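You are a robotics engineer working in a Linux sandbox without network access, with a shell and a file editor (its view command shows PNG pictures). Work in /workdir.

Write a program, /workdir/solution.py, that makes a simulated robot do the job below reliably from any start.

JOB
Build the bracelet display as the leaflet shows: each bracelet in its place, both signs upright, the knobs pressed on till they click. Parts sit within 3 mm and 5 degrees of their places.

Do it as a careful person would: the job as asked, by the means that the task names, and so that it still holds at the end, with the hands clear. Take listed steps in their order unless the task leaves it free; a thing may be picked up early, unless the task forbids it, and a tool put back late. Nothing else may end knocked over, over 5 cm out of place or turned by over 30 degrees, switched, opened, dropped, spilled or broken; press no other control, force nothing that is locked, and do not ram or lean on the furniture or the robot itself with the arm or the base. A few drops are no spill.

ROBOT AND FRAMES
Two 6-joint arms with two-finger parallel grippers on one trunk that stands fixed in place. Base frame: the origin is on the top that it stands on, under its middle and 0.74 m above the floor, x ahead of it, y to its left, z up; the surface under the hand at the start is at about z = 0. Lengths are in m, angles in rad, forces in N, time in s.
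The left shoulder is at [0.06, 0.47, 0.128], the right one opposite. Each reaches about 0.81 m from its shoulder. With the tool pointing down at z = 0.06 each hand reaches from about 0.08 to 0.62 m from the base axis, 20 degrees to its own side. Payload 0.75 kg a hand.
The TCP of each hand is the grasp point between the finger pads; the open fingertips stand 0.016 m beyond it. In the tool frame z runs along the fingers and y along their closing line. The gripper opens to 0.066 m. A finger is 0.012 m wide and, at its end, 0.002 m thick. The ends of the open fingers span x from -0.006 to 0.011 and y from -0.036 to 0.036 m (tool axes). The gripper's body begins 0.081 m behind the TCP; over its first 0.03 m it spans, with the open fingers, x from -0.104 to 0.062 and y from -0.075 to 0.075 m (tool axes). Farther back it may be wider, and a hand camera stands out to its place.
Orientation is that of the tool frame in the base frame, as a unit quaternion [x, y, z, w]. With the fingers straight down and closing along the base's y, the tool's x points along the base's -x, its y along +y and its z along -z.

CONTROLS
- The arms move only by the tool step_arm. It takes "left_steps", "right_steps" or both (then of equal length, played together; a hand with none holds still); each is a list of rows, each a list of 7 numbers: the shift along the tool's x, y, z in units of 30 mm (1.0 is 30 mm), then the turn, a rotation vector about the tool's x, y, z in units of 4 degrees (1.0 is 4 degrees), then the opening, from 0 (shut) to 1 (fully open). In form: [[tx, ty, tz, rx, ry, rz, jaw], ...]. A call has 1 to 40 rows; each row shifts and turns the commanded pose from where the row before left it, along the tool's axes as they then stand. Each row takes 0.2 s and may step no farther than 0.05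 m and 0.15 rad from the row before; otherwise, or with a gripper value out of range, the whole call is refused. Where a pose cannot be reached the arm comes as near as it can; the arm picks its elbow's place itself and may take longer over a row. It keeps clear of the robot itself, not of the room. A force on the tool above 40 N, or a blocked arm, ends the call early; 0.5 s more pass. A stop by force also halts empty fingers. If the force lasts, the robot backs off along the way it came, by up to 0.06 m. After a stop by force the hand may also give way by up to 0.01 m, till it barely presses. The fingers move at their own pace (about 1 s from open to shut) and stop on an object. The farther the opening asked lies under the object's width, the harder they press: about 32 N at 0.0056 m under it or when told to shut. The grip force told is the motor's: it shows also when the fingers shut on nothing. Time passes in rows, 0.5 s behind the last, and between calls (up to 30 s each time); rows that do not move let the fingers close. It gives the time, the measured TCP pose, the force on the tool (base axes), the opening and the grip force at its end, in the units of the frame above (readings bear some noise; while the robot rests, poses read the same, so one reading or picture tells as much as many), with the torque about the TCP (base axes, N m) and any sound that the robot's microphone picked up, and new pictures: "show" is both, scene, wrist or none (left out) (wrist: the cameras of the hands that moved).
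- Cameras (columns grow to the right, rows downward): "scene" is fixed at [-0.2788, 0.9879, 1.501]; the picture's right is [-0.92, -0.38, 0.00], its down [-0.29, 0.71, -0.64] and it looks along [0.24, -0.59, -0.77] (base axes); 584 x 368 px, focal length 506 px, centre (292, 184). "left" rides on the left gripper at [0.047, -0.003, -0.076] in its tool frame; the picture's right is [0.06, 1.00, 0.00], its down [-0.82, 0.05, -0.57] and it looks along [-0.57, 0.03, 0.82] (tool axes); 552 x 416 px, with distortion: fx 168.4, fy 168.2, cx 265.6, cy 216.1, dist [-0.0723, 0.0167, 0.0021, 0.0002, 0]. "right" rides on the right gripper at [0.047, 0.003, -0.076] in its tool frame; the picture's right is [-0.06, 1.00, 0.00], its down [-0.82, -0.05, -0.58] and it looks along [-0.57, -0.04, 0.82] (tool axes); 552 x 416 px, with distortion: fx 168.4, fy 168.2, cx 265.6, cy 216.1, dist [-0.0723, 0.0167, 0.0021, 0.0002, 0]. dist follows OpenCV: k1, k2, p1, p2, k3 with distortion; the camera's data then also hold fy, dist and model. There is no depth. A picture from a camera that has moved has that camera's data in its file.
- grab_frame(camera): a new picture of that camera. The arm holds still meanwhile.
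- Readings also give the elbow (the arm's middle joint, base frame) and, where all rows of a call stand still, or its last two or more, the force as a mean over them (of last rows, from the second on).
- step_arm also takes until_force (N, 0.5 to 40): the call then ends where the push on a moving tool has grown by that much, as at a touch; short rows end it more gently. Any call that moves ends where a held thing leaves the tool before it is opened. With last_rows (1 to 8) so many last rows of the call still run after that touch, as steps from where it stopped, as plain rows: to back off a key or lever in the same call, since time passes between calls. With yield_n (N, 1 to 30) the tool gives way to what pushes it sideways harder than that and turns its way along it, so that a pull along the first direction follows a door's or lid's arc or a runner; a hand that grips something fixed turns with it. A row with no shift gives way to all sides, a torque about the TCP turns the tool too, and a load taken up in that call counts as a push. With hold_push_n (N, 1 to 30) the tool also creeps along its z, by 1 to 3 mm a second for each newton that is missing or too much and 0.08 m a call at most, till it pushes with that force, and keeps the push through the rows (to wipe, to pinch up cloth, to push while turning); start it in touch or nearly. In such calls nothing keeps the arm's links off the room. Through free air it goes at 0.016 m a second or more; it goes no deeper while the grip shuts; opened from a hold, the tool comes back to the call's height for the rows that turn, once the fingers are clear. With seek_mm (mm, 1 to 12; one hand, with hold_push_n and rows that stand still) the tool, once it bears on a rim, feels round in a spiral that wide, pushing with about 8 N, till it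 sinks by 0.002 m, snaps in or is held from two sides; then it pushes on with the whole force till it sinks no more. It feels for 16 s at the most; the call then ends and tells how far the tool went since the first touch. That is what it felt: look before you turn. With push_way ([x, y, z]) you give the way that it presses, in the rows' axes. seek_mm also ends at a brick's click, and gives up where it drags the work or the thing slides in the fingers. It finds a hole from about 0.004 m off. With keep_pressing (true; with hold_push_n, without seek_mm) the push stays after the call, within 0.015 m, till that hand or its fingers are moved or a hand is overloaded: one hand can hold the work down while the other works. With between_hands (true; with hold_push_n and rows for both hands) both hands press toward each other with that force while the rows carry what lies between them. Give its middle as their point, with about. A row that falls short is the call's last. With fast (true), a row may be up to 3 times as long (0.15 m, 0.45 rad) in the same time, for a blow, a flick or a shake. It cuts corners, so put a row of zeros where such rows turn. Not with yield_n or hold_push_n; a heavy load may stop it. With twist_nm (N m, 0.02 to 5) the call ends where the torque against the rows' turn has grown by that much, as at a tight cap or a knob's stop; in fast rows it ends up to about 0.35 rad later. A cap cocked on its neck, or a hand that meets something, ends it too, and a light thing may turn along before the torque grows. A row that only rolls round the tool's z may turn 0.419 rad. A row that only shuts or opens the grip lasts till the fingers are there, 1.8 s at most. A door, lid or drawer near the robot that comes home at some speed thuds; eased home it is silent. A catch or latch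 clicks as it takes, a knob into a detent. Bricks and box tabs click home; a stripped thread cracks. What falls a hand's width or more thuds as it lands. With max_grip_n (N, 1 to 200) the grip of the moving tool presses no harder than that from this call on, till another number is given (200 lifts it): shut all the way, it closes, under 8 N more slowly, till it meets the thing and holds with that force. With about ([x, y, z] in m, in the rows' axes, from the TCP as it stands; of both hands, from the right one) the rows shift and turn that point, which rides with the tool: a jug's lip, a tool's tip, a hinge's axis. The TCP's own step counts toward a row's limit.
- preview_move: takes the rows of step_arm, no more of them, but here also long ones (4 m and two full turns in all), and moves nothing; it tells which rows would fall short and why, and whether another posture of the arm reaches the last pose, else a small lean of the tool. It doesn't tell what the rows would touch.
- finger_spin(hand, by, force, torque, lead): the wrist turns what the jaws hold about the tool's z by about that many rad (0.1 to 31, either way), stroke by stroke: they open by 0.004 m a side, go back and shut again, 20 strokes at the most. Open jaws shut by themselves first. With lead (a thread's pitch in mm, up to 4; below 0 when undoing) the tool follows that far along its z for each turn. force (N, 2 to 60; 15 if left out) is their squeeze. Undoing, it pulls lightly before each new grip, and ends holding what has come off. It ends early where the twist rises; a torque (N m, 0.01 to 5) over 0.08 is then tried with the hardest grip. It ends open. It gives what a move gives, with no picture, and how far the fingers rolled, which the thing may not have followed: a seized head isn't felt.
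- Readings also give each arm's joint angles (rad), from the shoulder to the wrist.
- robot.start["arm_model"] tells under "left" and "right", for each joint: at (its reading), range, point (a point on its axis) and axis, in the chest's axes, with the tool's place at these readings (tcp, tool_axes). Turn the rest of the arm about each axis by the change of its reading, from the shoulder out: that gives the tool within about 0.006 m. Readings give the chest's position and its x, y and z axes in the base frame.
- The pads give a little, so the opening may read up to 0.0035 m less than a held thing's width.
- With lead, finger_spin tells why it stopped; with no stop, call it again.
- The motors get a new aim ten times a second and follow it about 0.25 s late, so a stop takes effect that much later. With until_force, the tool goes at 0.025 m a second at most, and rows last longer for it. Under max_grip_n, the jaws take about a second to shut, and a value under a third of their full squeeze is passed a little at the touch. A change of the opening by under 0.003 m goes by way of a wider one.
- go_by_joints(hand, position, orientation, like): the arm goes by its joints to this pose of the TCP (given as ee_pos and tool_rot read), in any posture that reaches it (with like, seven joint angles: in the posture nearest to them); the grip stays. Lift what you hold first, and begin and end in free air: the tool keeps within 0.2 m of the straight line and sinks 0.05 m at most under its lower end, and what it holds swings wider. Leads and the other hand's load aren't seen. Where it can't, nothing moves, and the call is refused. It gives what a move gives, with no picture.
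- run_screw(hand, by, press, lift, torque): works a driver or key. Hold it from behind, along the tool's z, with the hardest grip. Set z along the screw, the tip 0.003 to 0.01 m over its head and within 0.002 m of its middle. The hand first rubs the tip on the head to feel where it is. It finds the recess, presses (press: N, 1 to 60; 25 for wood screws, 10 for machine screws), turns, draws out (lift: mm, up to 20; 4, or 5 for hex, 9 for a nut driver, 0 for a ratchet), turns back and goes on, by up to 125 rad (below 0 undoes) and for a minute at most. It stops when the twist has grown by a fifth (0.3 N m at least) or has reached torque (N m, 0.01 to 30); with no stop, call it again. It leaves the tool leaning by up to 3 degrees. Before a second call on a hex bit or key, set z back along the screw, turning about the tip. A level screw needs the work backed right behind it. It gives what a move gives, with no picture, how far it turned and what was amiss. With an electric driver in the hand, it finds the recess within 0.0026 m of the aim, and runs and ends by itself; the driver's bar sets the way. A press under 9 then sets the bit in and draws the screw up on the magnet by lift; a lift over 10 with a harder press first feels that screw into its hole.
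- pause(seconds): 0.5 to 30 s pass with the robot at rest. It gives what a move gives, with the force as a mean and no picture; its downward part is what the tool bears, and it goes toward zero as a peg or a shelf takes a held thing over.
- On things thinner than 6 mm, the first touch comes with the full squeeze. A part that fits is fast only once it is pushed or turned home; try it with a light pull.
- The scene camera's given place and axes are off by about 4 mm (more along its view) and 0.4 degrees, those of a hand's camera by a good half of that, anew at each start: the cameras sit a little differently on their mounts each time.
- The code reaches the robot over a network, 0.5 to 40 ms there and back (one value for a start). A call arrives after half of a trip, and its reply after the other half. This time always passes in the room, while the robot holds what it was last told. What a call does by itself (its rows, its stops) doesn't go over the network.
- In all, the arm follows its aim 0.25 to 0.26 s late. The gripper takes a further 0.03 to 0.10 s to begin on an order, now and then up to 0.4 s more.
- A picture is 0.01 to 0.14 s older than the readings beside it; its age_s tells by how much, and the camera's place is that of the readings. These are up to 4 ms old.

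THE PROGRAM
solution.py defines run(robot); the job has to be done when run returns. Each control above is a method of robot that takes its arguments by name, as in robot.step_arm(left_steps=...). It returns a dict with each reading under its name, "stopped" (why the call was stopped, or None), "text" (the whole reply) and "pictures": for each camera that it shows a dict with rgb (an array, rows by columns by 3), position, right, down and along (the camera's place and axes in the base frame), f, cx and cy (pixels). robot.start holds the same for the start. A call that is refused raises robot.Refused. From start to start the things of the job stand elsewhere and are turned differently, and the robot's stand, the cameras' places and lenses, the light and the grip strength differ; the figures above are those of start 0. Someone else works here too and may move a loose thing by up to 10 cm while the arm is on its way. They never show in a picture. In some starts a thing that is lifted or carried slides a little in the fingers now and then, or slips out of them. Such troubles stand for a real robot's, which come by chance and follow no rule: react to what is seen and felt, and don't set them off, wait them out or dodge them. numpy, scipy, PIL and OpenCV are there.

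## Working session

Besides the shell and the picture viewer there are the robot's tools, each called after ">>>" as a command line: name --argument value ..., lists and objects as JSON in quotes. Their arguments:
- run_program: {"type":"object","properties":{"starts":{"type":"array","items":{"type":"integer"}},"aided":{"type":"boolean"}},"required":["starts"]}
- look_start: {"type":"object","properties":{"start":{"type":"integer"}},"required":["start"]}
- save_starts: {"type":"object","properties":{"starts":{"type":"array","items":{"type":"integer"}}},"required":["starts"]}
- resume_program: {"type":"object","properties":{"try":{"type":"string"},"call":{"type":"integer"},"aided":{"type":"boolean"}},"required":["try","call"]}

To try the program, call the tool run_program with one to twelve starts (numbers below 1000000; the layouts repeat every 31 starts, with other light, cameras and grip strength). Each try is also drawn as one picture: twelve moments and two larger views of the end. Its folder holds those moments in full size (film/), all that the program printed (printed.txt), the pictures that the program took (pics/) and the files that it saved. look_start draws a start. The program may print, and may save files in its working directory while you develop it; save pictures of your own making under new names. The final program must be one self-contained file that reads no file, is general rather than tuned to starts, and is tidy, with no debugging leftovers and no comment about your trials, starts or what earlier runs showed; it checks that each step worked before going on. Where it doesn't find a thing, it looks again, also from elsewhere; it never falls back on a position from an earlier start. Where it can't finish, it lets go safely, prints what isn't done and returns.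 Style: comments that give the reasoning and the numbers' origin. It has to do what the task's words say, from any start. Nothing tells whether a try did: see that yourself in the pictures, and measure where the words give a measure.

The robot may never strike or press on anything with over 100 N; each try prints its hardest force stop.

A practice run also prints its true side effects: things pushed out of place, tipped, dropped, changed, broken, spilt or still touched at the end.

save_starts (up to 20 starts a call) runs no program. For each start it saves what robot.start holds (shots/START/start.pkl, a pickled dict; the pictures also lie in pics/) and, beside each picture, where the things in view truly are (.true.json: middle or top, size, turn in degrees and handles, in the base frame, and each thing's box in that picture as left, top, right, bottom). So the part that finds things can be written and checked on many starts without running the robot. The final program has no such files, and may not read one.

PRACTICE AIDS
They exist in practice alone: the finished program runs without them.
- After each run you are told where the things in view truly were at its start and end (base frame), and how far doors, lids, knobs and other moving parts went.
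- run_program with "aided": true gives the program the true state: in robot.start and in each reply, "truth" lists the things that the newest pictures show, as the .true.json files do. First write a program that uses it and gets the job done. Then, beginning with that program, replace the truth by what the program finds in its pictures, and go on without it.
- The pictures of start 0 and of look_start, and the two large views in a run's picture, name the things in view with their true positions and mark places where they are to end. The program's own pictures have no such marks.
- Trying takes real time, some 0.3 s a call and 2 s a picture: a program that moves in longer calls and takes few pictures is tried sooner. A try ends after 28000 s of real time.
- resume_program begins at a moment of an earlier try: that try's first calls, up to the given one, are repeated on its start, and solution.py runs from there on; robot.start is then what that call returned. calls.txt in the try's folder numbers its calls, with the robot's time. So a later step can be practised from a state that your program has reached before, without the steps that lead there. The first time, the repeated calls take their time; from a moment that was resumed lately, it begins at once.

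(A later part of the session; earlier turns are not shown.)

```bash
cd /workdir && cat src/70_job.py
```

```text
# ------------------------------------------------------------------ the job

class Job(Eyes):
    """Mounts one part after the other."""

    ATTEMPTS = 9

    def see_base(self, views):
        """Measure the base anew, with the rolls and the bar on it: it may have been shifted, and the calibration is a millimetre or
        two out in some postures. The last picture sets its pose; the cameras of the others are put right by it."""
        others = self.world.known(self.base)
        riders = [part for part in self.parts if part.mounted and isinstance(part, (Roll, Bar))]
        level = flat(*self.base.pose[:2, 3], heading(self.base.pose))
        fits = [(view, Fit(self.base, level, [view], [5 * MM, 5 * MM, 2 * MM, 0.005, 0.005, 0.02], 18, None, others, riders)) for view in views]
        fits = [(view, fit.pose) for view, fit in fits if fit.support > 0.68 and fit.shown > 40]
        if fits:
            self.locate(self.base, fits[-1][1])
        for view, pose in fits:
            view.pose, view.covers = self.base.pose @ inverse(pose) @ view.pose, {}
        return bool(fits)

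    def seated(self, part):
        return np.linalg.norm((self.base.pose @ part.place - part.pose)[:3, 3]) < 15 * MM

    def see_part(self, part, views, reach, spreads, enough=0.5):
        """Measure a part that isn't held. Tells how far it is from where it was thought to be (m, rad)."""
        pose, support = part.measure(views, part.pose, self.world.known(part), reach, spreads)
        if support < enough:
            part.lose()
            raise Interrupted("it isn't where it was")
        change, part.pose = difference(pose, part.pose), pose
        return np.linalg.norm(change[:3]), np.linalg.norm(change[3:])

    def see_held(self, move, lifted=True):
        """Check that the part is still in the fingers, and measure how it sits there."""
        arm, part = move.arm, move.arm.part
        if not self.holds(move):
            raise Interrupted("it isn't in the fingers")
        view = arm.look()
        held, support = part.measure_held(view, arm.held, lifted)
        if support > 0.4:
            arm.held = held
        part.pose = view.tool @ arm.held
        return view

    @staticmethod
    def holds(move):
        """The pads give by up to 3.5 mm; shut on nothing, the opening reads under 0.5 mm."""
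        return move.arm.part is not None and abs(move.arm.opening - move.grip.width) < 5 * MM and move.arm.opening > 0.7 * MM

    def examine(self, part, move):
        """Measure the part from two sides. False if it lies otherwise than the move was planned for."""
        arm, grip, point, seated = move.arm, move.grip, part.pose[:3, 3], self.seated(part)
        hover = shift(z=part.rise(grip)) @ part.pose @ move.approach
        if not isinstance(part, Bracelet):
            sides = hover @ shift(0, np.array([-60, 60, -35, 35]) * MM, -30 * MM)
            costs = self.world.cost(arm, sides, grip.opening) + [0, 0, 1, 1]
            poses = [sides[costs.argmin()] if costs.min() < np.inf else None, hover]
        elif seated:      # the roll hides its far half
            poses = [self.vantage(arm, point, side, 20, [side, side + 45, side - 45], 0.14) for side in (70, -70)]
        else:             # its knot shows best from straight above
            poses = [self.vantage(arm, point, 0, 0, [0, 45, -45, 90, -90]), hover]
        views = [view for pose in poses for view in self.look_from(arm, pose)] or self.look_from(arm, hover)
        if not views:
            raise Interrupted("no clear view of it")
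        if seated:
            self.see_base(views)
        shifted, turned = self.see_part(part, views, 6 * MM if seated else 12 * MM, [SNUG, LOOSE] if seated else [part.spread])
        # Nothing but the hand centres a bracelet, so a third of the allowance is left for the measure's error, at first.
        part.mounted = seated and part.misplacement(self.base.pose) < (0.67 if isinstance(part, Bracelet) and part.times_fitted < 3 else 1)
        return shifted < 15 * MM and turned < 12 * DEG

    def take(self, part, move):
        """Go down round the part, and shut the fingers on it."""
        arm, grip, pose = move.arm, move.grip, part.pose
        rise = part.rise(grip)
        self.travel(arm, shift(z=rise) @ pose @ move.approach)
        arm.settle(shift(z=rise - 18 * MM) @ pose @ move.approach)
        # A last look tells whether things have stayed put; the grasp goes by the better measure from two sides.
        if pose[2, 3] > 15 * MM:
            pose = inverse(self.base.pose) @ pose
            self.see_base([arm.look()])
            pose = self.base.pose @ pose
        elif self.see_part(part, [arm.look()], 8 * MM, [SNUG], 0.3)[0] > 4 * MM:
            raise Interrupted("it has been moved")
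        part.pose = part.taken_from = pose
        for stop in (move.approach, move.grasp) if grip.back else (move.grasp,):
            arm.follow(arm.line(pose @ stop, 6 * MM))
            if np.linalg.norm(arm.settle(pose @ stop)) > 5 * MM:
                raise Interrupted("the fingers are held up")
        held = inverse(arm.tool()) @ pose
        held[1, 3] -= apply(held @ move.grasp, TIP)[1]      # the fingers centre it
        arm.grip(0)
        arm.part, arm.held = part, held
        self.see_held(move, lifted=False)

    def lower(self, arm, goal, height, step=5 * MM):
        """Take the held part to this height over the goal."""
        arm.follow(arm.line(shift(z=height) @ goal @ inverse(arm.held), step))

    def steady(self, arm, goal, height):
        arm.settle(shift(z=height) @ goal @ inverse(arm.held), arm.held[:3, 3], 0.7 * MM)

    @staticmethod
    def height(arm, goal):
        return (arm.tool() @ arm.held - goal)[2, 3]

    def pass_catch(self, arm, goal, catch):
        """Go 6 mm past a height at which the part may catch; if it stays behind, feel for the way in, in widening circles."""
        level = catch - 6 * MM
        self.lower(arm, goal, level, 3 * MM if catch > self.height(arm, goal) - 15 * MM else 8 * MM)
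        angles = np.arange(1, 11) * np.pi / 5
        for radius in np.array([1.2, 2, 3, 4]) * MM:
            if self.height(arm, goal) < level + 3 * MM:
                break
            circle = goal @ shift(radius * np.cos(angles), radius * np.sin(angles), level)
            arm.follow(arm.solve(circle @ inverse(arm.held))[0])
        return self.height(arm, goal) < level + 3 * MM

    def insert(self, move, goal):
        """Lower the held part into its place; False if it doesn't go home."""
        arm, part = move.arm, move.arm.part
        self.steady(arm, goal, part.depth + 4 * MM)
        if not all(self.pass_catch(arm, goal, catch) for catch in part.catches):
            return False
        if isinstance(part, Knob):
            return self.click(arm, goal)
        if isinstance(part, Bracelet):
            self.lower(arm, goal, 14 * MM, 8 * MM)
            self.see_held(move)
            self.lay(arm, goal)
            return True
        self.lower(arm, goal, -1 * MM)
        return self.height(arm, goal) < 6 * MM

    @staticmethod
    def click(arm, goal):
        """Press the knob harder and harder until it is heard to snap on; that takes about 10 N."""
        arm.heard.clear()
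        for force in (3, 7, 11, 15, 20):
            arm.press(shift(z=1 * MM) @ goal @ inverse(arm.held), force)
            if any("snap" in sound or "click" in sound for sound in arm.heard):
                arm.part.mounted = True
                arm.press(arm.tool(), 0)
                return True
        return False

    def lay(self, arm, goal):
        """Set the held part down where nothing guides it."""
        self.lower(arm, goal, 4 * MM)
        self.steady(arm, goal, 4 * MM)
        self.lower(arm, goal, -1 * MM)

    def release(self, move, goal):
        """Let go of the part, which is now at the goal, and rise clear of it."""
        arm, part = move.arm, move.arm.part
        tool = arm.tool()
        arm.part, part.pose = None, goal
        arm.grip(move.grip.opening)
        back = tool @ inverse(move.grasp) @ move.approach
        if move.grip.back:
            arm.follow(arm.line(shift(z=5 * MM) @ back, 6 * MM))
        arm.follow(arm.line(shift(z=part.rise(move.grip)) @ back, 10 * MM))

    def set_down(self, move, goal):
        """Put the held part down on the table, or back where it was."""
        arm = move.arm
        clear = 20 * MM + (goal[2, 3] > 5 * MM) * arm.part.depth
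        self.travel(arm, shift(z=clear) @ goal @ inverse(arm.held))
        self.see_held(move)
        self.steady(arm, goal, clear - 10 * MM)
        self.lay(arm, goal)
        self.release(move, goal)

    def deliver(self, move):
        """Carry the held part to its place and fit it, with the base and the part in one picture."""
        arm, part = move.arm, move.arm.part
        searched = False
        for _ in range(4):
            self.travel(arm, shift(z=part.depth + 20 * MM) @ self.base.pose @ move.goal @ inverse(arm.held))
            if self.see_base([self.see_held(move)]) or searched:
                if self.insert(move, self.base.pose @ move.goal):
                    return self.release(move, self.base.pose @ move.goal)
                self.lower(arm, self.base.pose @ move.goal, part.depth + 20 * MM)
                if isinstance(part, Knob):      # it may have tilted in the fingers, which its round outline wouldn't show
                    break
            else:
                self.base.last_seen = self.base.pose[:3, 3]
                searched = self.look_around(self.base, arm, 0.22)
        raise Interrupted("it doesn't go into its place")

    def carry(self, part, move):
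        arm = move.arm
        if move.final and isinstance(part, Bracelet) and self.seated(part):      # it is only to be set right
            self.lower(arm, part.pose, 5 * MM)
            self.lay(arm, self.base.pose @ move.goal)
            return self.release(move, self.base.pose @ move.goal)
        self.lower(arm, part.pose, part.rise(move.grip), 8 * MM)
        self.see_held(move)
        if move.fitted:
            self.deliver(move)
        else:
            self.set_down(move, move.goal)

    def recover(self, move):
        """After trouble: put back what is still held, and get the hand clear."""
        arm, part = move.arm, move.arm.part
        for _ in range(3):
            try:
                if self.holds(move):
                    arm.rise(30 * MM)
                    self.set_down(move, part.taken_from)
                elif arm.part is not None:
                    arm.part, part.pose = None, arm.tool() @ arm.held
                    place = self.base.pose @ part.place
                    if np.linalg.norm((part.pose - place)[:2, 3]) < 15 * MM:      # it may have dropped into its place
                        part.pose = place
                    else:
                        part.lose()
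                arm.grip(max(move.grip.opening, arm.opening))
                return arm.rise(max(0.14 - apply(arm.tool(), TIP)[2], 30 * MM))
            except Interrupted as trouble:
                print(f"  and then: {trouble}")

    def mount(self, part):
        """Go on until the part is seen in its place; after any trouble, begin again from how things lie then."""
        for _ in range(self.ATTEMPTS):
            if part.pose is None and not self.look_for(self.holder if isinstance(part, Sign) else part):
                raise Interrupted(f"the {part.name} is not to be found")
            move = plan(self.world, part, self.base.pose)
            try:
                self.clear_way(move.arm)
                move.arm.grip(move.grip.opening)
                if self.examine(part, move) and not part.mounted:
                    self.take(part, move)
                    self.carry(part, move)
                    if move.final and not part.mounted:
                        part.times_fitted += 1
                        self.examine(part, move)
            except Interrupted as trouble:
                print(f"{part.name}: {trouble}")
                if part.pose is not None:
                    part.failed.append(((move.arm, move.grip), move.index))
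                self.recover(move)
            if part.mounted:
                return
        raise Interrupted(f"the {part.name} won't go into its place")

    def share_out(self):
        """Of two parts that are alike, the one farther left goes to the place farther left."""
        for a, b in itertools.combinations(self.parts, 2):
            if a.name == b.name and a.pose is not None and b.pose is not None:
                if (a.pose[1, 3] > b.pose[1, 3]) != ((self.base.pose @ a.place)[1, 3] > (self.base.pose @ b.place)[1, 3]):
                    a.pose, b.pose = b.pose, a.pose


def run(robot):
    job = Job(robot)
    try:
        job.begin()
        job.share_out()
        for part in job.parts:
            job.mount(part)
    except Interrupted as trouble:
        print(f"Giving up: {trouble}.")
    try:
        job.clear_way()
    except Interrupted as trouble:
        print(f"The hands could not be parked: {trouble}.")
    missing = [part.name for part in job.parts if not part.mounted]
    print("Not done: " + ", ".join(missing) if missing else "The display is built.")
```

```bash
cd /workdir && cat src/10_core.py src/20_pictures.py src/22_ringfit.py
```

```text
import itertools

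import cv2
import numpy as np
from scipy.optimize import least_squares
from scipy.spatial import cKDTree
from scipy.spatial.transform import Rotation

cv2.setNumThreads(1)
MM = 0.001
DEG = np.pi / 180
UP = np.array([0.0, 0.0, 1.0])


# ------------------------------------------------------------------ poses (4 x 4 matrices)

def unit(v):
    return v / np.maximum(np.linalg.norm(v, axis=-1, keepdims=True), 1e-12)


def wrap(angle):
    return (angle + np.pi) % (2 * np.pi) - np.pi


def turn(axis, angle):
    """Pose(s) turned about x, y or z (axis 0, 1, 2)."""
    angle = np.asarray(angle, float)
    pose = np.zeros(angle.shape + (4, 4))
    i, j = (axis + 1) % 3, (axis + 2) % 3
    pose[..., axis, axis] = pose[..., 3, 3] = 1
    pose[..., i, i] = pose[..., j, j] = np.cos(angle)
    pose[..., j, i] = np.sin(angle)
    pose[..., i, j] = -np.sin(angle)
    return pose


def shift(x=0.0, y=0.0, z=0.0):
    pose = np.tile(np.eye(4), np.broadcast(x, y, z).shape + (1, 1))
    pose[..., 0, 3], pose[..., 1, 3], pose[..., 2, 3] = x, y, z
    return pose


def inverse(pose):
    return np.linalg.inv(pose)


def apply(pose, points):
    """Points moved by a pose; of several poses, each moves all the points."""
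    place = pose[..., :3, 3]
    return points @ np.swapaxes(pose[..., :3, :3], -1, -2) + (place[..., None, :] if np.ndim(points) > 1 and pose.ndim > 2 else place)


def nudged(pose, step):
    """The pose shifted by step[:3] and turned about its own origin by step[3:], in outer axes."""
    out = shift(*np.moveaxis(pose[..., :3, 3] + step[..., :3], -1, 0))
    out[..., :3, :3] = Rotation.from_rotvec(step[..., 3:]).as_matrix() @ pose[..., :3, :3]
    return out


def difference(a, b):
    """The step with which nudged(b, step) is a."""
    turned = Rotation.from_matrix(a[..., :3, :3] @ np.swapaxes(b[..., :3, :3], -1, -2))
    return np.concatenate([a[..., :3, 3] - b[..., :3, 3], turned.as_rotvec()], -1)


def heading(pose):
    return np.arctan2(pose[..., 1, 0], pose[..., 0, 0])


def tilt(pose):
    return np.arccos(np.clip(pose[..., 2, 2], -1, 1))


def flat(x, y, yaw=0.0, z=0.0):
    return shift(x, y, z) @ turn(2, yaw)


def hand_pose(position, yaw=0.0, lean=0.0, roll=0.0):
    """Fingers down; with a lean they point ahead, towards the yaw, with the camera behind them."""
    return shift(*position) @ turn(2, yaw) @ turn(1, np.pi - lean) @ turn(0, roll)


# ------------------------------------------------------------------ shapes (lists of convex pieces)

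def box(x, y, z):
    return np.array([(a, b, c) for a in x for b in y for c in z]) * MM


def lathe(profile, sides=32):
    """A convex body of revolution from (radius, height) pairs in mm."""
    a = np.arange(sides) * 2 * np.pi / sides
    return np.vstack([np.c_[r * np.cos(a), r * np.sin(a), np.full(sides, z)] for r, z in profile]) * MM


def hoop(profile, count=20):
    """A ring with this convex section, cut into convex segments."""
    rim = lathe(profile, count).reshape(len(profile), count, 3)
    return [np.vstack([rim[:, k - 1], rim[:, k]]) for k in range(count)]


def rounded_box(x, y, z, radius):
    ball = unit(np.array([(a, b, c) for a in (0, 1, 2) for b in (0, 1, 2) for c in (0, 1, 2)][1:], float))
    signs = box((-1, 1), (-1, 1), (-1, 1)) / MM
    return np.vstack([corner + (ball - 1) * sign * radius * MM for corner, sign in zip(box(x, y, z), signs)])


# One finger in tool axes (mm), y counted outwards from its tip; triangulated from hand-camera pictures.
FINGER = [np.array(p) * MM for p in (
    [(-1, 0, 16), (8.5, 0, 16), (9.3, 3, 14), (-1, 3, 14), (20, 6, -38), (20, 26, -38), (-26, 7, -50), (-26, 27, -50)],
    [(x, y, z) for y in (7, 28) for x, z in ((20, -38), (28, -48), (25, -59), (20, -81), (-19, -81), (-22, -59), (-26, -50))])]
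# Straight edges of a finger's outline: two ends (mm), and the way to the background.
FINGER_EDGES = [((-1.9, 0.15, 12.5), (-23.6, 6.3, -46.0), (-1, 0, 0)), ((7.5, 0, 16.2), (0, -0.2, 15.6), (0, 0, 1)),
                ((9.3, 2.9, 13.4), (16.05, 17.6, -20.3), (1, 0, 0)), ((-18.4, 7.75, -60.4), (-18.45, 7.75, -66.4), (-1, 0, 0)),
                ((16.95, 7.5, -55.2), (5.95, 7.5, -55.2), (0, 0, 1))]
# Balls (x, y, z, radius) round a finger; and round the rail, the housing on the far side, the camera and the wrist,
# which are the task's figures, split up as the pictures show them.
FINGER_BALLS = np.array([(3.7, 1.5, 12, 4), (3, 4, 3, 6.5), (1.5, 7, -8, 9), (0, 10, -21, 13), (-2, 14, -37, 18), (0, 17, -62, 23)]) * MM
PALM_BALLS = np.array([(x, y, -98, 20) for x in (-12, 12) for y in (-58, -29, 0, 29, 58)] + [(48, 0, -88, 19), (45, 0, -115, 22)]
                      + [(x, 0, z, 32) for x in (-95, -62) for z in (-110, -130)] + [(0, 0, z, 42) for z in (-130, -165, -200)]) * MM
TIP = np.array([3.7, 0, 16]) * MM      # middle of the fingertips
FULL_OPENING = 66 * MM


def fingers(opening):
    return [(piece + [0, opening / 2, 0]) * [1, side, 1] for side in (-1, 1) for piece in FINGER]


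def moved(pose, balls):
    centres = apply(pose, balls[:, :3])
    return np.concatenate([centres, np.broadcast_to(balls[:, 3:], centres.shape[:-1] + (1,))], -1)


# ------------------------------------------------------------------ pictures

WORK_AREA = np.array([[-0.08, -0.60], [0.68, 0.40]])      # the part of the table that the hands can reach


def grid(low, high, cell):
    """Points (rows: y, columns: x) that cover a rectangle of the table."""
    x, y = np.meshgrid(np.arange(low[0], high[0], cell), np.arange(low[1], high[1], cell))
    return np.stack([x, y, 0 * x], -1)


def sample(image, pixels, way=cv2.INTER_LINEAR):
    pixels = pixels.astype(np.float32)
    return cv2.remap(image, pixels[..., 0], pixels[..., 1], way, borderMode=cv2.BORDER_REPLICATE)


class Paint:
    """Ranges of brightness, redness and yellowness (see View.colour); several ranges are alternatives."""

    SOFTNESS = np.float32([0.2, 0.05, 0.06])

    def __init__(self, *ranges, rough=False, fringe=0.2):
        """fringe: by so many pixels its edges may all seem to lie inside or outside of the true ones."""
        self.ranges, self.rough, self.fringe = np.float32(ranges), rough, fringe

    def match(self, colour):
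        best = 0
        for low, high in self.ranges.transpose(0, 2, 1):
            beyond = (colour - np.clip(colour, low, high)) / self.SOFTNESS
            best = np.maximum(best, np.exp(-0.5 * (beyond ** 2).sum(-1)))
        return best

    def map(self, view):
        """How well each pixel matches. Braided cord is rough: its brightness varies by 4 % or more, the table's by 1 %."""
        colour = view.colour(view.rgb)
        if not self.rough:
            return self.match(colour)
        smooth = cv2.GaussianBlur(colour, (0, 0), 1.5)
        roughness = cv2.GaussianBlur(np.abs(colour - smooth)[..., 0], (0, 0), 1.2)
        return self.match(smooth) * np.clip(roughness / 0.02 - 0.75, 0, 1)


class View:
    """A hand camera's picture, with its lens and its camera's pose (x right, y down, z along the view)."""

    TONES = np.float32([[1 / 3, 1, 0.5], [1 / 3, -1, 0.5], [1 / 3, 0, -1]])      # brightness, redness and yellowness from RGB

    def __init__(self, picture, arm):
        self.rgb = np.asarray(picture["rgb"])
        self.focal = np.array([picture["f"], picture["fy"]])
        self.centre = np.array([picture["cx"], picture["cy"]])
        self.dist = np.array(picture["dist"], float)
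        self.arm, self.joints, self.opening = arm, arm.joints.copy(), arm.opening
        self.update()
        # Most of the work area is bare table: its colour, out of the shadows, tells exposure and colour cast.
        pixels = self.project(grid(*WORK_AREA, 0.015).reshape(-1, 3))
        seen = self.read(self.rgb, pixels[self.shows(pixels)]).astype(np.float32)
        seen = seen[np.argsort(seen.sum(1))][len(seen) // 2:len(seen) * 9 // 10]
        self.white = np.median(seen, axis=0) if len(seen) else np.float32([200, 200, 200])

    def update(self):
        """Take the camera's pose from the arm's calibration, and mask the fingers."""
        self.tool = self.arm.tool(self.joints)
        self.pose = self.tool @ self.arm.mount
        self.hidden = 255 * cv2.dilate(self.mask(fingers(self.opening), self.tool), np.ones((5, 5), np.uint8))
        self.hidden[-30:] = 255      # the palm may show along the lower border
        self.covers = {}
        return self

    def colour(self, rgb):
        """Brightness, redness and yellowness: logarithms of the ratios to the table, whose colour is thus (0, 0, 0)."""
        logs = np.log(np.maximum(rgb, 0) / self.white + np.float32(0.05)) - np.float32(0.05)
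        return logs @ self.TONES

    def project(self, points):
        p = (points - self.pose[:3, 3]) @ self.pose[:3, :3]
        # Points far outside the picture, or behind the camera, are held at three focal lengths.
        z = np.maximum(p[..., 2], np.hypot(p[..., 0], p[..., 1]) / 3 + 1e-9)
        x, y = p[..., 0] / z, p[..., 1] / z
        r2 = x * x + y * y
        k1, k2, p1, p2, k3 = self.dist
        a = 1 + r2 * (k1 + r2 * (k2 + r2 * k3))
        return np.stack([x * a + 2 * p1 * x * y + p2 * (r2 + 2 * x * x),
                         y * a + 2 * p2 * x * y + p1 * (r2 + 2 * y * y)], -1) * self.focal + self.centre

    def read(self, image, pixels):
        height, width = self.rgb.shape[:2]
        at = np.clip(np.rint(pixels).astype(int), 0, [width - 1, height - 1])
        return image[at[..., 1], at[..., 0]]

    def shows(self, pixels, hidden=None, heights=0.0):
        """Whether what lies at these pixels, at these heights, is in sight (see covered)."""
        height, width = self.rgb.shape[:2]
        inside = ((pixels >= 3) & (pixels <= [width - 4, height - 4])).all(-1)
        return inside & (self.read(self.hidden if hidden is None else hidden, pixels) <= np.clip(heights / MM + 1.5, 0, 254))

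    def rims(self, pieces, pose, spacing):
        """For each piece, points round its silhouette, so many pixels apart, and the rim's direction there."""
        eye = apply(inverse(pose), self.pose[:3, 3])
        for piece in pieces:
            rays = unit(piece - eye)
            x, y, z = ahead = unit(rays.sum(0))
            across = np.array([[-z, 0, x], [x * y, -x * x - z * z, y * z]])
            plane = np.float32(rays @ across.T / np.maximum(rays @ ahead, 1e-3)[:, None])
            corners = cv2.convexHull(plane, returnPoints=False)[:, 0]
            if cv2.contourArea(plane[corners], oriented=True) < 0:
                corners = corners[::-1]
            corners = np.append(corners, corners[0])
            arc = np.cumsum(np.append(0, np.linalg.norm(np.diff(rays[corners], axis=0), axis=1) + 1e-9))
            count = max(8, int(arc[-1] * self.focal[0] / spacing))
            at = (np.arange(count) + 0.5) * arc[-1] / count
            edge = np.searchsorted(arc, at) - 1
            along = np.diff(piece[corners], axis=0)[edge]
            points = piece[corners[edge]] + along * ((at - arc[edge]) / np.diff(arc)[edge])[:, None]
            yield apply(pose, points), unit(along) @ pose[:3, :3].T

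    def polygons(self, rims):
        """The rims in the picture, in eighths of a pixel; of those behind the camera, nothing."""
        points = np.vstack(rims)
        ends = np.cumsum([len(rim) for rim in rims])[:-1]
        ahead = (points - self.pose[:3, 3]) @ self.pose[:3, 2] > 0
        pixels = np.rint(self.project(points) * 8).astype(np.int32)
        return [polygon for polygon, shown in zip(np.split(pixels, ends), np.split(ahead, ends)) if shown.any()]

    def filled(self, polygons, values=itertools.repeat(1)):
        mask = np.zeros(self.rgb.shape[:2], np.uint8)
        for polygon, value in zip(polygons, values):
            cv2.fillPoly(mask, [polygon], value, shift=3)
        return mask

    def mask(self, pieces, pose):
        return self.filled(self.polygons([points for points, _ in self.rims(pieces, pose, 1.5)]))

    def covered(self, others):
        """For each pixel, below what height (mm) the fingers or these things may hide what is there: the camera looks down."""
        for thing in others:
            if self.covers.get(thing, [None])[0] is not thing.pose:
                tops = [int(min(apply(thing.pose, piece)[:, 2].max() / MM, 255)) for piece in thing.hull()]
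                rims = [points for points, _ in self.rims(thing.hull(), thing.pose, 2)]
                self.covers[thing] = thing.pose, [(polygon, top) for rim, top in zip(rims, tops) for polygon in self.polygons([rim])]
        covers = sorted((cover for thing in others for cover in self.covers[thing][1]), key=lambda cover: cover[1])
        heights = self.filled([polygon for polygon, _ in covers], [top for _, top in covers])
        return np.maximum(self.hidden, cv2.dilate(heights, np.ones((5, 5), np.uint8)))

    def normals(self, points, along):
        pixels = self.project(points)
        return pixels, unit(self.project(points + 1e-4 * along) - pixels)[:, ::-1] * [1, -1]

    def outline(self, pieces, pose, hidden):
        """Points 3 pixels apart on the outline of all pieces together: in space, in the picture, and the outward normals."""
        rims, along = zip(*self.rims(pieces, pose, 1))
        points = np.vstack(rims)[::3]
        pixels, normals = self.normals(points, np.vstack(along)[::3])
        keep = self.shows(pixels, hidden, points[:, 2])
        if len(pieces) > 1:
            keep &= self.read(self.filled(self.polygons(rims)), pixels + 1.8 * normals) == 0
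        return points[keep], pixels[keep], normals[keep]

    def edges(self, pixels, normals, reach, paint):
        """Along each normal, the best edge within the reach (pixels) with the paint on its inner side; and how good it is, 0 to 1.

        Next to a thing its shadow may be as dark as it is. But a shadow has no hue and fades slowly; so hue counts threefold, and
        of the change over 2 pixels (the blur's width), only what it has beyond the change before and behind.
        """
        steps = np.arange(-reach - 3, reach + 3.1, 0.5)
        values = sample(self.rgb.astype(np.float32), pixels[:, None] + steps[:, None] * normals[:, None], cv2.INTER_CUBIC)
        tones = values / self.white @ (self.TONES * np.float32([1, HUE, HUE]))
        change = tones[:, 4:] - tones[:, :-4]
        slope = np.linalg.norm(change[:, 3:-3], axis=2)
        peak = (slope[:, 1:-1] >= slope[:, 2:]) & (slope[:, 1:-1] > slope[:, :-2])
        contrast = np.linalg.norm(change[:, 4:-4] - (change[:, :-8] + change[:, 8:]) / 2, axis=2) / (tones[:, 6:-6, 0] + 0.2)
        match = paint.match(self.colour(values))
        merit = peak * contrast / (contrast + HALF) * (0.15 + 0.85 * match[:, 2:-10]) * (1 - OUTER * match[:, 10:-2])
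        steps = steps[6:-6]
        best = np.argmax(merit * (1 - 0.4 * np.abs(steps) / reach), axis=1)
        rows = np.arange(len(pixels))
        before, at, after = (slope[rows, best + k] for k in range(3))
        offset = steps[best] + np.clip(0.25 * (before - after) / np.minimum(before - 2 * at + after, -1e-6), -0.5, 0.5)
        return pixels + offset[:, None] * normals, merit[rows, best]


HUE, HALF, OUTER = 3, 0.1, 0.6


class Fit:
    """Moves a thing until its outline lies on the edges in the pictures.

    spread: how far it may shift along and turn about the axes of frame (standard deviations). reach: how far off it may be at
    first, in pixels. others: things that may hide it. riders: those of them that stand on it, and whose outlines count too.
    """

    def __init__(self, thing, pose, views, spread, reach, frame=None, others=(), riders=()):
        self.first, self.frame = pose, shift(*pose[:3, 3]) if frame is None else frame
        self.faces = [(view, view.covered([other for other in others if other is not owner]), [apply(place, piece) for piece in pieces], paint)
                      for owner, place in [(thing, np.eye(4))] + [(rider, rider.place) for rider in riders]
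                      for pieces, paint in owner.faces for view in views]
        self.step, self.prior = np.zeros(7), np.diag(np.array([*spread, thing.paint.fringe]) ** -2)
        self.pose, self.information, self.shown, self.support = pose, self.prior, 0, 0.0
        while reach > 3:
            self.improve(int(reach))
            reach *= 0.6
        self.improve(3)
        self.improve(2)

    def at(self, step):
        return self.frame @ nudged(np.eye(4), step) @ inverse(self.frame) @ self.first

    def improve(self, reach):
        rows = []
        around = [self.at(self.step[:6] + 1e-5 * e) @ inverse(self.pose) for e in np.eye(6)]
        for view, hidden, pieces, paint in self.faces:
            points, pixels, normals = view.outline(pieces, self.pose, hidden)
            if len(points):
                found, merit = view.edges(pixels + self.step[6] * normals, normals, reach, paint)
                slopes = ((view.project(apply(np.array(around), points)) - pixels) * normals).sum(-1).T / 1e-5
                rows.append(np.c_[slopes, np.ones(len(points)), ((found - pixels) * normals).sum(1) - self.step[6],
                                  merit * view.shows(found, hidden, points[:, 2])])
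        if not rows:
            return
        rows = np.vstack(rows)
        slopes, gaps, trust = rows[:, :7], rows[:, 7], np.clip(rows[:, 8] / 0.4, 0, 1) ** 2
        change = np.zeros(7)
        for scale in np.geomspace(reach / 2, max(0.4, reach / 6), 8):      # far points count less and less
            weights = trust / (1 + ((gaps - slopes @ change) / scale) ** 2) / (1.2 * scale) ** 2
            self.information = slopes.T @ (weights[:, None] * slopes) + self.prior
            change = np.linalg.solve(self.information, slopes.T @ (weights * gaps) - self.prior @ self.step)
        self.step = self.step + change
        self.pose = self.at(self.step[:6])
        self.shown = len(rows)
        self.support = np.mean((np.abs(gaps - slopes @ change) < 1) * np.sqrt(trust))      # the share of the outline that is borne out

    def doubt(self):
        """The covariance of the pose."""
        return np.linalg.inv(self.information)[:6, :6]


def search(views, paint, stencils, yaws, low, high, others=(), count=3):
    """The best places on the table for a pattern of paint, as (score, pose) pairs.

    stencils: (height, inside, outside); the last two tell of x and y (mm) whether the paint should be there, or should not.
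    """
    margin, cell = (0.15, 5 * MM) if len(yaws) > 1 else (0.051, 3 * MM)      # the small things are the round ones
    points = grid(np.subtract(low, margin), np.add(high, margin), cell)
    matches = [paint.map(view) for view in views]
    hidden = [view.covered(others) for view in views]
    layers = []
    for height, _, _ in stencils:
        total, weight = np.zeros((2, *points.shape[:2]), np.float32)
        for view, match, covered in zip(views, matches, hidden):
            pixels = view.project(points + height * MM * UP)
            nearness = view.shows(pixels, covered, height * MM) * np.linalg.norm(points - view.pose[:3, 3], axis=-1) ** -6
            total += sample(match, pixels) * nearness
            weight += nearness
        layers.append((total / (weight + 1e-6), np.float32(weight > 0)))
    half = int(margin / cell)
    around = grid([-half, -half], [half + 1, half + 1], 1) * cell / MM
    scores = np.zeros((len(yaws), *points.shape[:2]), np.float32)
    for score, yaw in zip(scores, yaws):
        x, y, _ = np.moveaxis(apply(turn(2, -yaw), around), -1, 0)
        for (_, inside, outside), (layer, seen) in zip(stencils, layers):
            for sign, kernel in ((1, np.float32(inside(x, y))), (-1, np.float32(outside(x, y)))):
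                if kernel.any():      # what is out of sight counts for nothing, but two thirds in sight are enough
                    shown = np.maximum(cv2.filter2D(seen, -1, kernel), 0.65 * kernel.sum())
                    score += sign * cv2.filter2D(layer, -1, kernel) / shown / len(stencils)
    best = np.where(((points[..., :2] >= low) & (points[..., :2] <= high)).all(-1), scores.max(0), -1)
    places = []
    for _ in range(count):
        at = np.unravel_index(best.argmax(), best.shape)
        places.append((float(best[at]), flat(*points[at][:2], yaws[scores[:, at[0], at[1]].argmax()])))
        best[np.linalg.norm(points - points[at], axis=-1) < 0.02] = -1
    return places


RING = hoop([(23, 4), (23, 14), (25, 18), (28.6, 18), (30.7, 14), (30.7, 4), (28.6, 0), (25, 0)])
KNOT_ANGLES = np.arange(0, 360, 1.0) * DEG


def fit_ring(views, pose, others=(), reach=10 * MM):
    """Centre a bracelet in the plane of this pose and turn its x to the knot. Gives the pose, and how clearly ring and knot show.

    A braid has no clean outline, and the white and grey ones differ from the table mostly by their texture. So the look
    of ring and background is learnt on the spot, and the silhouette is moved to where the pixels look most like ring.
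    """
    cell = 0.6 * MM
    half = int((0.046 + reach) / cell)
    plane = grid([-half, -half], [half + 1, half + 1], 1) * cell + 9 * MM * UP
    radius = np.hypot(plane[..., 0], plane[..., 1])

    def blur(image, size):
        return cv2.GaussianBlur(image, (0, 0), size * MM / cell)

    hidden = [view.covered(others) for view in views]
    for reach in (reach, reach / 2, 2 * MM):
        steps = int(reach / cell)
        places, knots, clearness = 0, 0, []
        for view, covered in zip(views, hidden):
            pixels = view.project(apply(pose, plane))
            shown = view.shows(pixels, covered, pose[2, 3] + 9 * MM)
            colour = view.colour(sample(view.rgb, pixels))
            texture = np.log(blur(np.abs(blur(colour[..., 0], 0.5) - blur(colour[..., 0], 1.5)), 1.3) + 0.008)
            looks = np.dstack([blur(colour, 0.8), texture])
            ring = sample(view.mask(RING, pose).astype(np.float32), pixels)
            near = blur(ring, 1.5)
            inside, outside = shown & (near > 0.7), shown & (near < 0.1) & (radius < 0.048)
            if min(inside.sum(), outside.sum()) < 500:
                continue
            odds = blur(likelihood(looks, inside) - likelihood(looks, outside), 0.5)
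            evidence = np.float32(np.tanh(odds / 2) * shown)
            places = places + cv2.matchTemplate(evidence, ring[steps:-steps, steps:-steps], cv2.TM_CCORR)
            beyond = evidence * (near < 0.3)
            knots = knots + cv2.filter2D(beyond, -1, np.float32(radius < 5.5 * MM)[half - 10:half + 11, half - 10:half + 11])
            clearness.append((evidence[inside].mean() - evidence[outside].mean()) / 2)
        if not clearness:
            return pose, 0.0, 0.0
        places = cv2.resize(places, None, fx=3, fy=3, interpolation=cv2.INTER_CUBIC)
        row, column = (np.array(np.unravel_index(places.argmax(), places.shape)) - 1) / 3 - steps
        pose = pose @ shift(column * cell, row * cell)
    circle = [half + column, half + row] + 33 * MM / cell * np.c_[np.cos(KNOT_ANGLES), np.sin(KNOT_ANGLES)]
    knots = sample(knots, circle[None])[0] * (cell / MM) ** 2 / len(clearness)
    angle = KNOT_ANGLES[knots.argmax()]
    lead = knots.max() - knots[np.abs(wrap(KNOT_ANGLES - angle)) > 20 * DEG].max()      # mm² more than anywhere else
    weights = np.maximum(knots - knots.max() + 15, 0) * (np.abs(wrap(KNOT_ANGLES - angle)) < 12 * DEG)
    angle += weights @ wrap(KNOT_ANGLES - angle) / weights.sum()
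    return pose @ turn(2, angle), float(np.mean(clearness)), float(lead)


def likelihood(looks, among):
    """Log density of each pixel's looks under a heavy-tailed bell that is fitted to the chosen pixels."""
    chosen = looks[among]
    spread = np.cov(chosen.T) + np.diag([0.05, 0.006, 0.008, 0.1]) ** 2
    gaps = looks - chosen.mean(0)
    return -0.5 * np.log(np.linalg.det(spread)) - 6 * np.log1p(((gaps @ np.linalg.inv(spread)) * gaps).sum(-1) / 8)


class Braid:
    """The pattern of a bracelet in the fingers. Its outline can't tell a slide towards the camera from one across; this can."""

    def __init__(self, view, held):
        around, section = (a.ravel() for a in np.meshgrid(np.arange(0, 360, 2.5) * DEG, np.arange(-45, 226, 18) * DEG))
        outwards, across, up = np.c_[np.cos(around), np.sin(around), 0 * around], np.cos(section)[:, None], np.sin(section)[:, None] * UP
        points, pose = (outwards * (27 + 3.5 * across) + 9 * UP + 8 * up) * MM, view.tool @ held
        facing = (unit(2 * outwards * across + up) * unit(apply(inverse(pose), view.pose[:3, 3]) - points)).sum(1) > 0.5
        self.points = points[facing & view.shows(view.project(apply(pose, points)))]
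        self.pattern = self.read(view, held[None])[0]

    def read(self, view, helds):
        """The fine light and shade at the points, for each pose in the tool's axes."""
        bright = view.colour(view.rgb)[..., 0]
        values = sample(cv2.GaussianBlur(bright, (0, 0), 0.8) - cv2.GaussianBlur(bright, (0, 0), 3),
                        view.project(apply(view.tool @ helds, self.points)))
        return unit(values - values.mean(1, keepdims=True))

    def follow(self, view, held):
        """The pose, slid and swivelled between the pads, in which the pattern shows best; and its correlation."""
        for step, count in ((1.5, 8), (0.5, 3)):      # mm
            x, z = (a.ravel() * step for a in np.meshgrid(*[np.arange(-count, count + 1)] * 2))
            best = []
            for swivel in np.arange(-2, 3) * 3 * step:
                helds = shift(x * MM, 0, z * MM) @ shift(*TIP) @ turn(1, swivel * DEG) @ shift(*-TIP) @ held
                scores = self.read(view, helds) @ self.pattern - 0.002 * (np.hypot(x, z) + abs(swivel))
                best.append((scores.max(), helds[scores.argmax()]))
            score, held = max(best, key=lambda item: item[0])
        return held, score
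```

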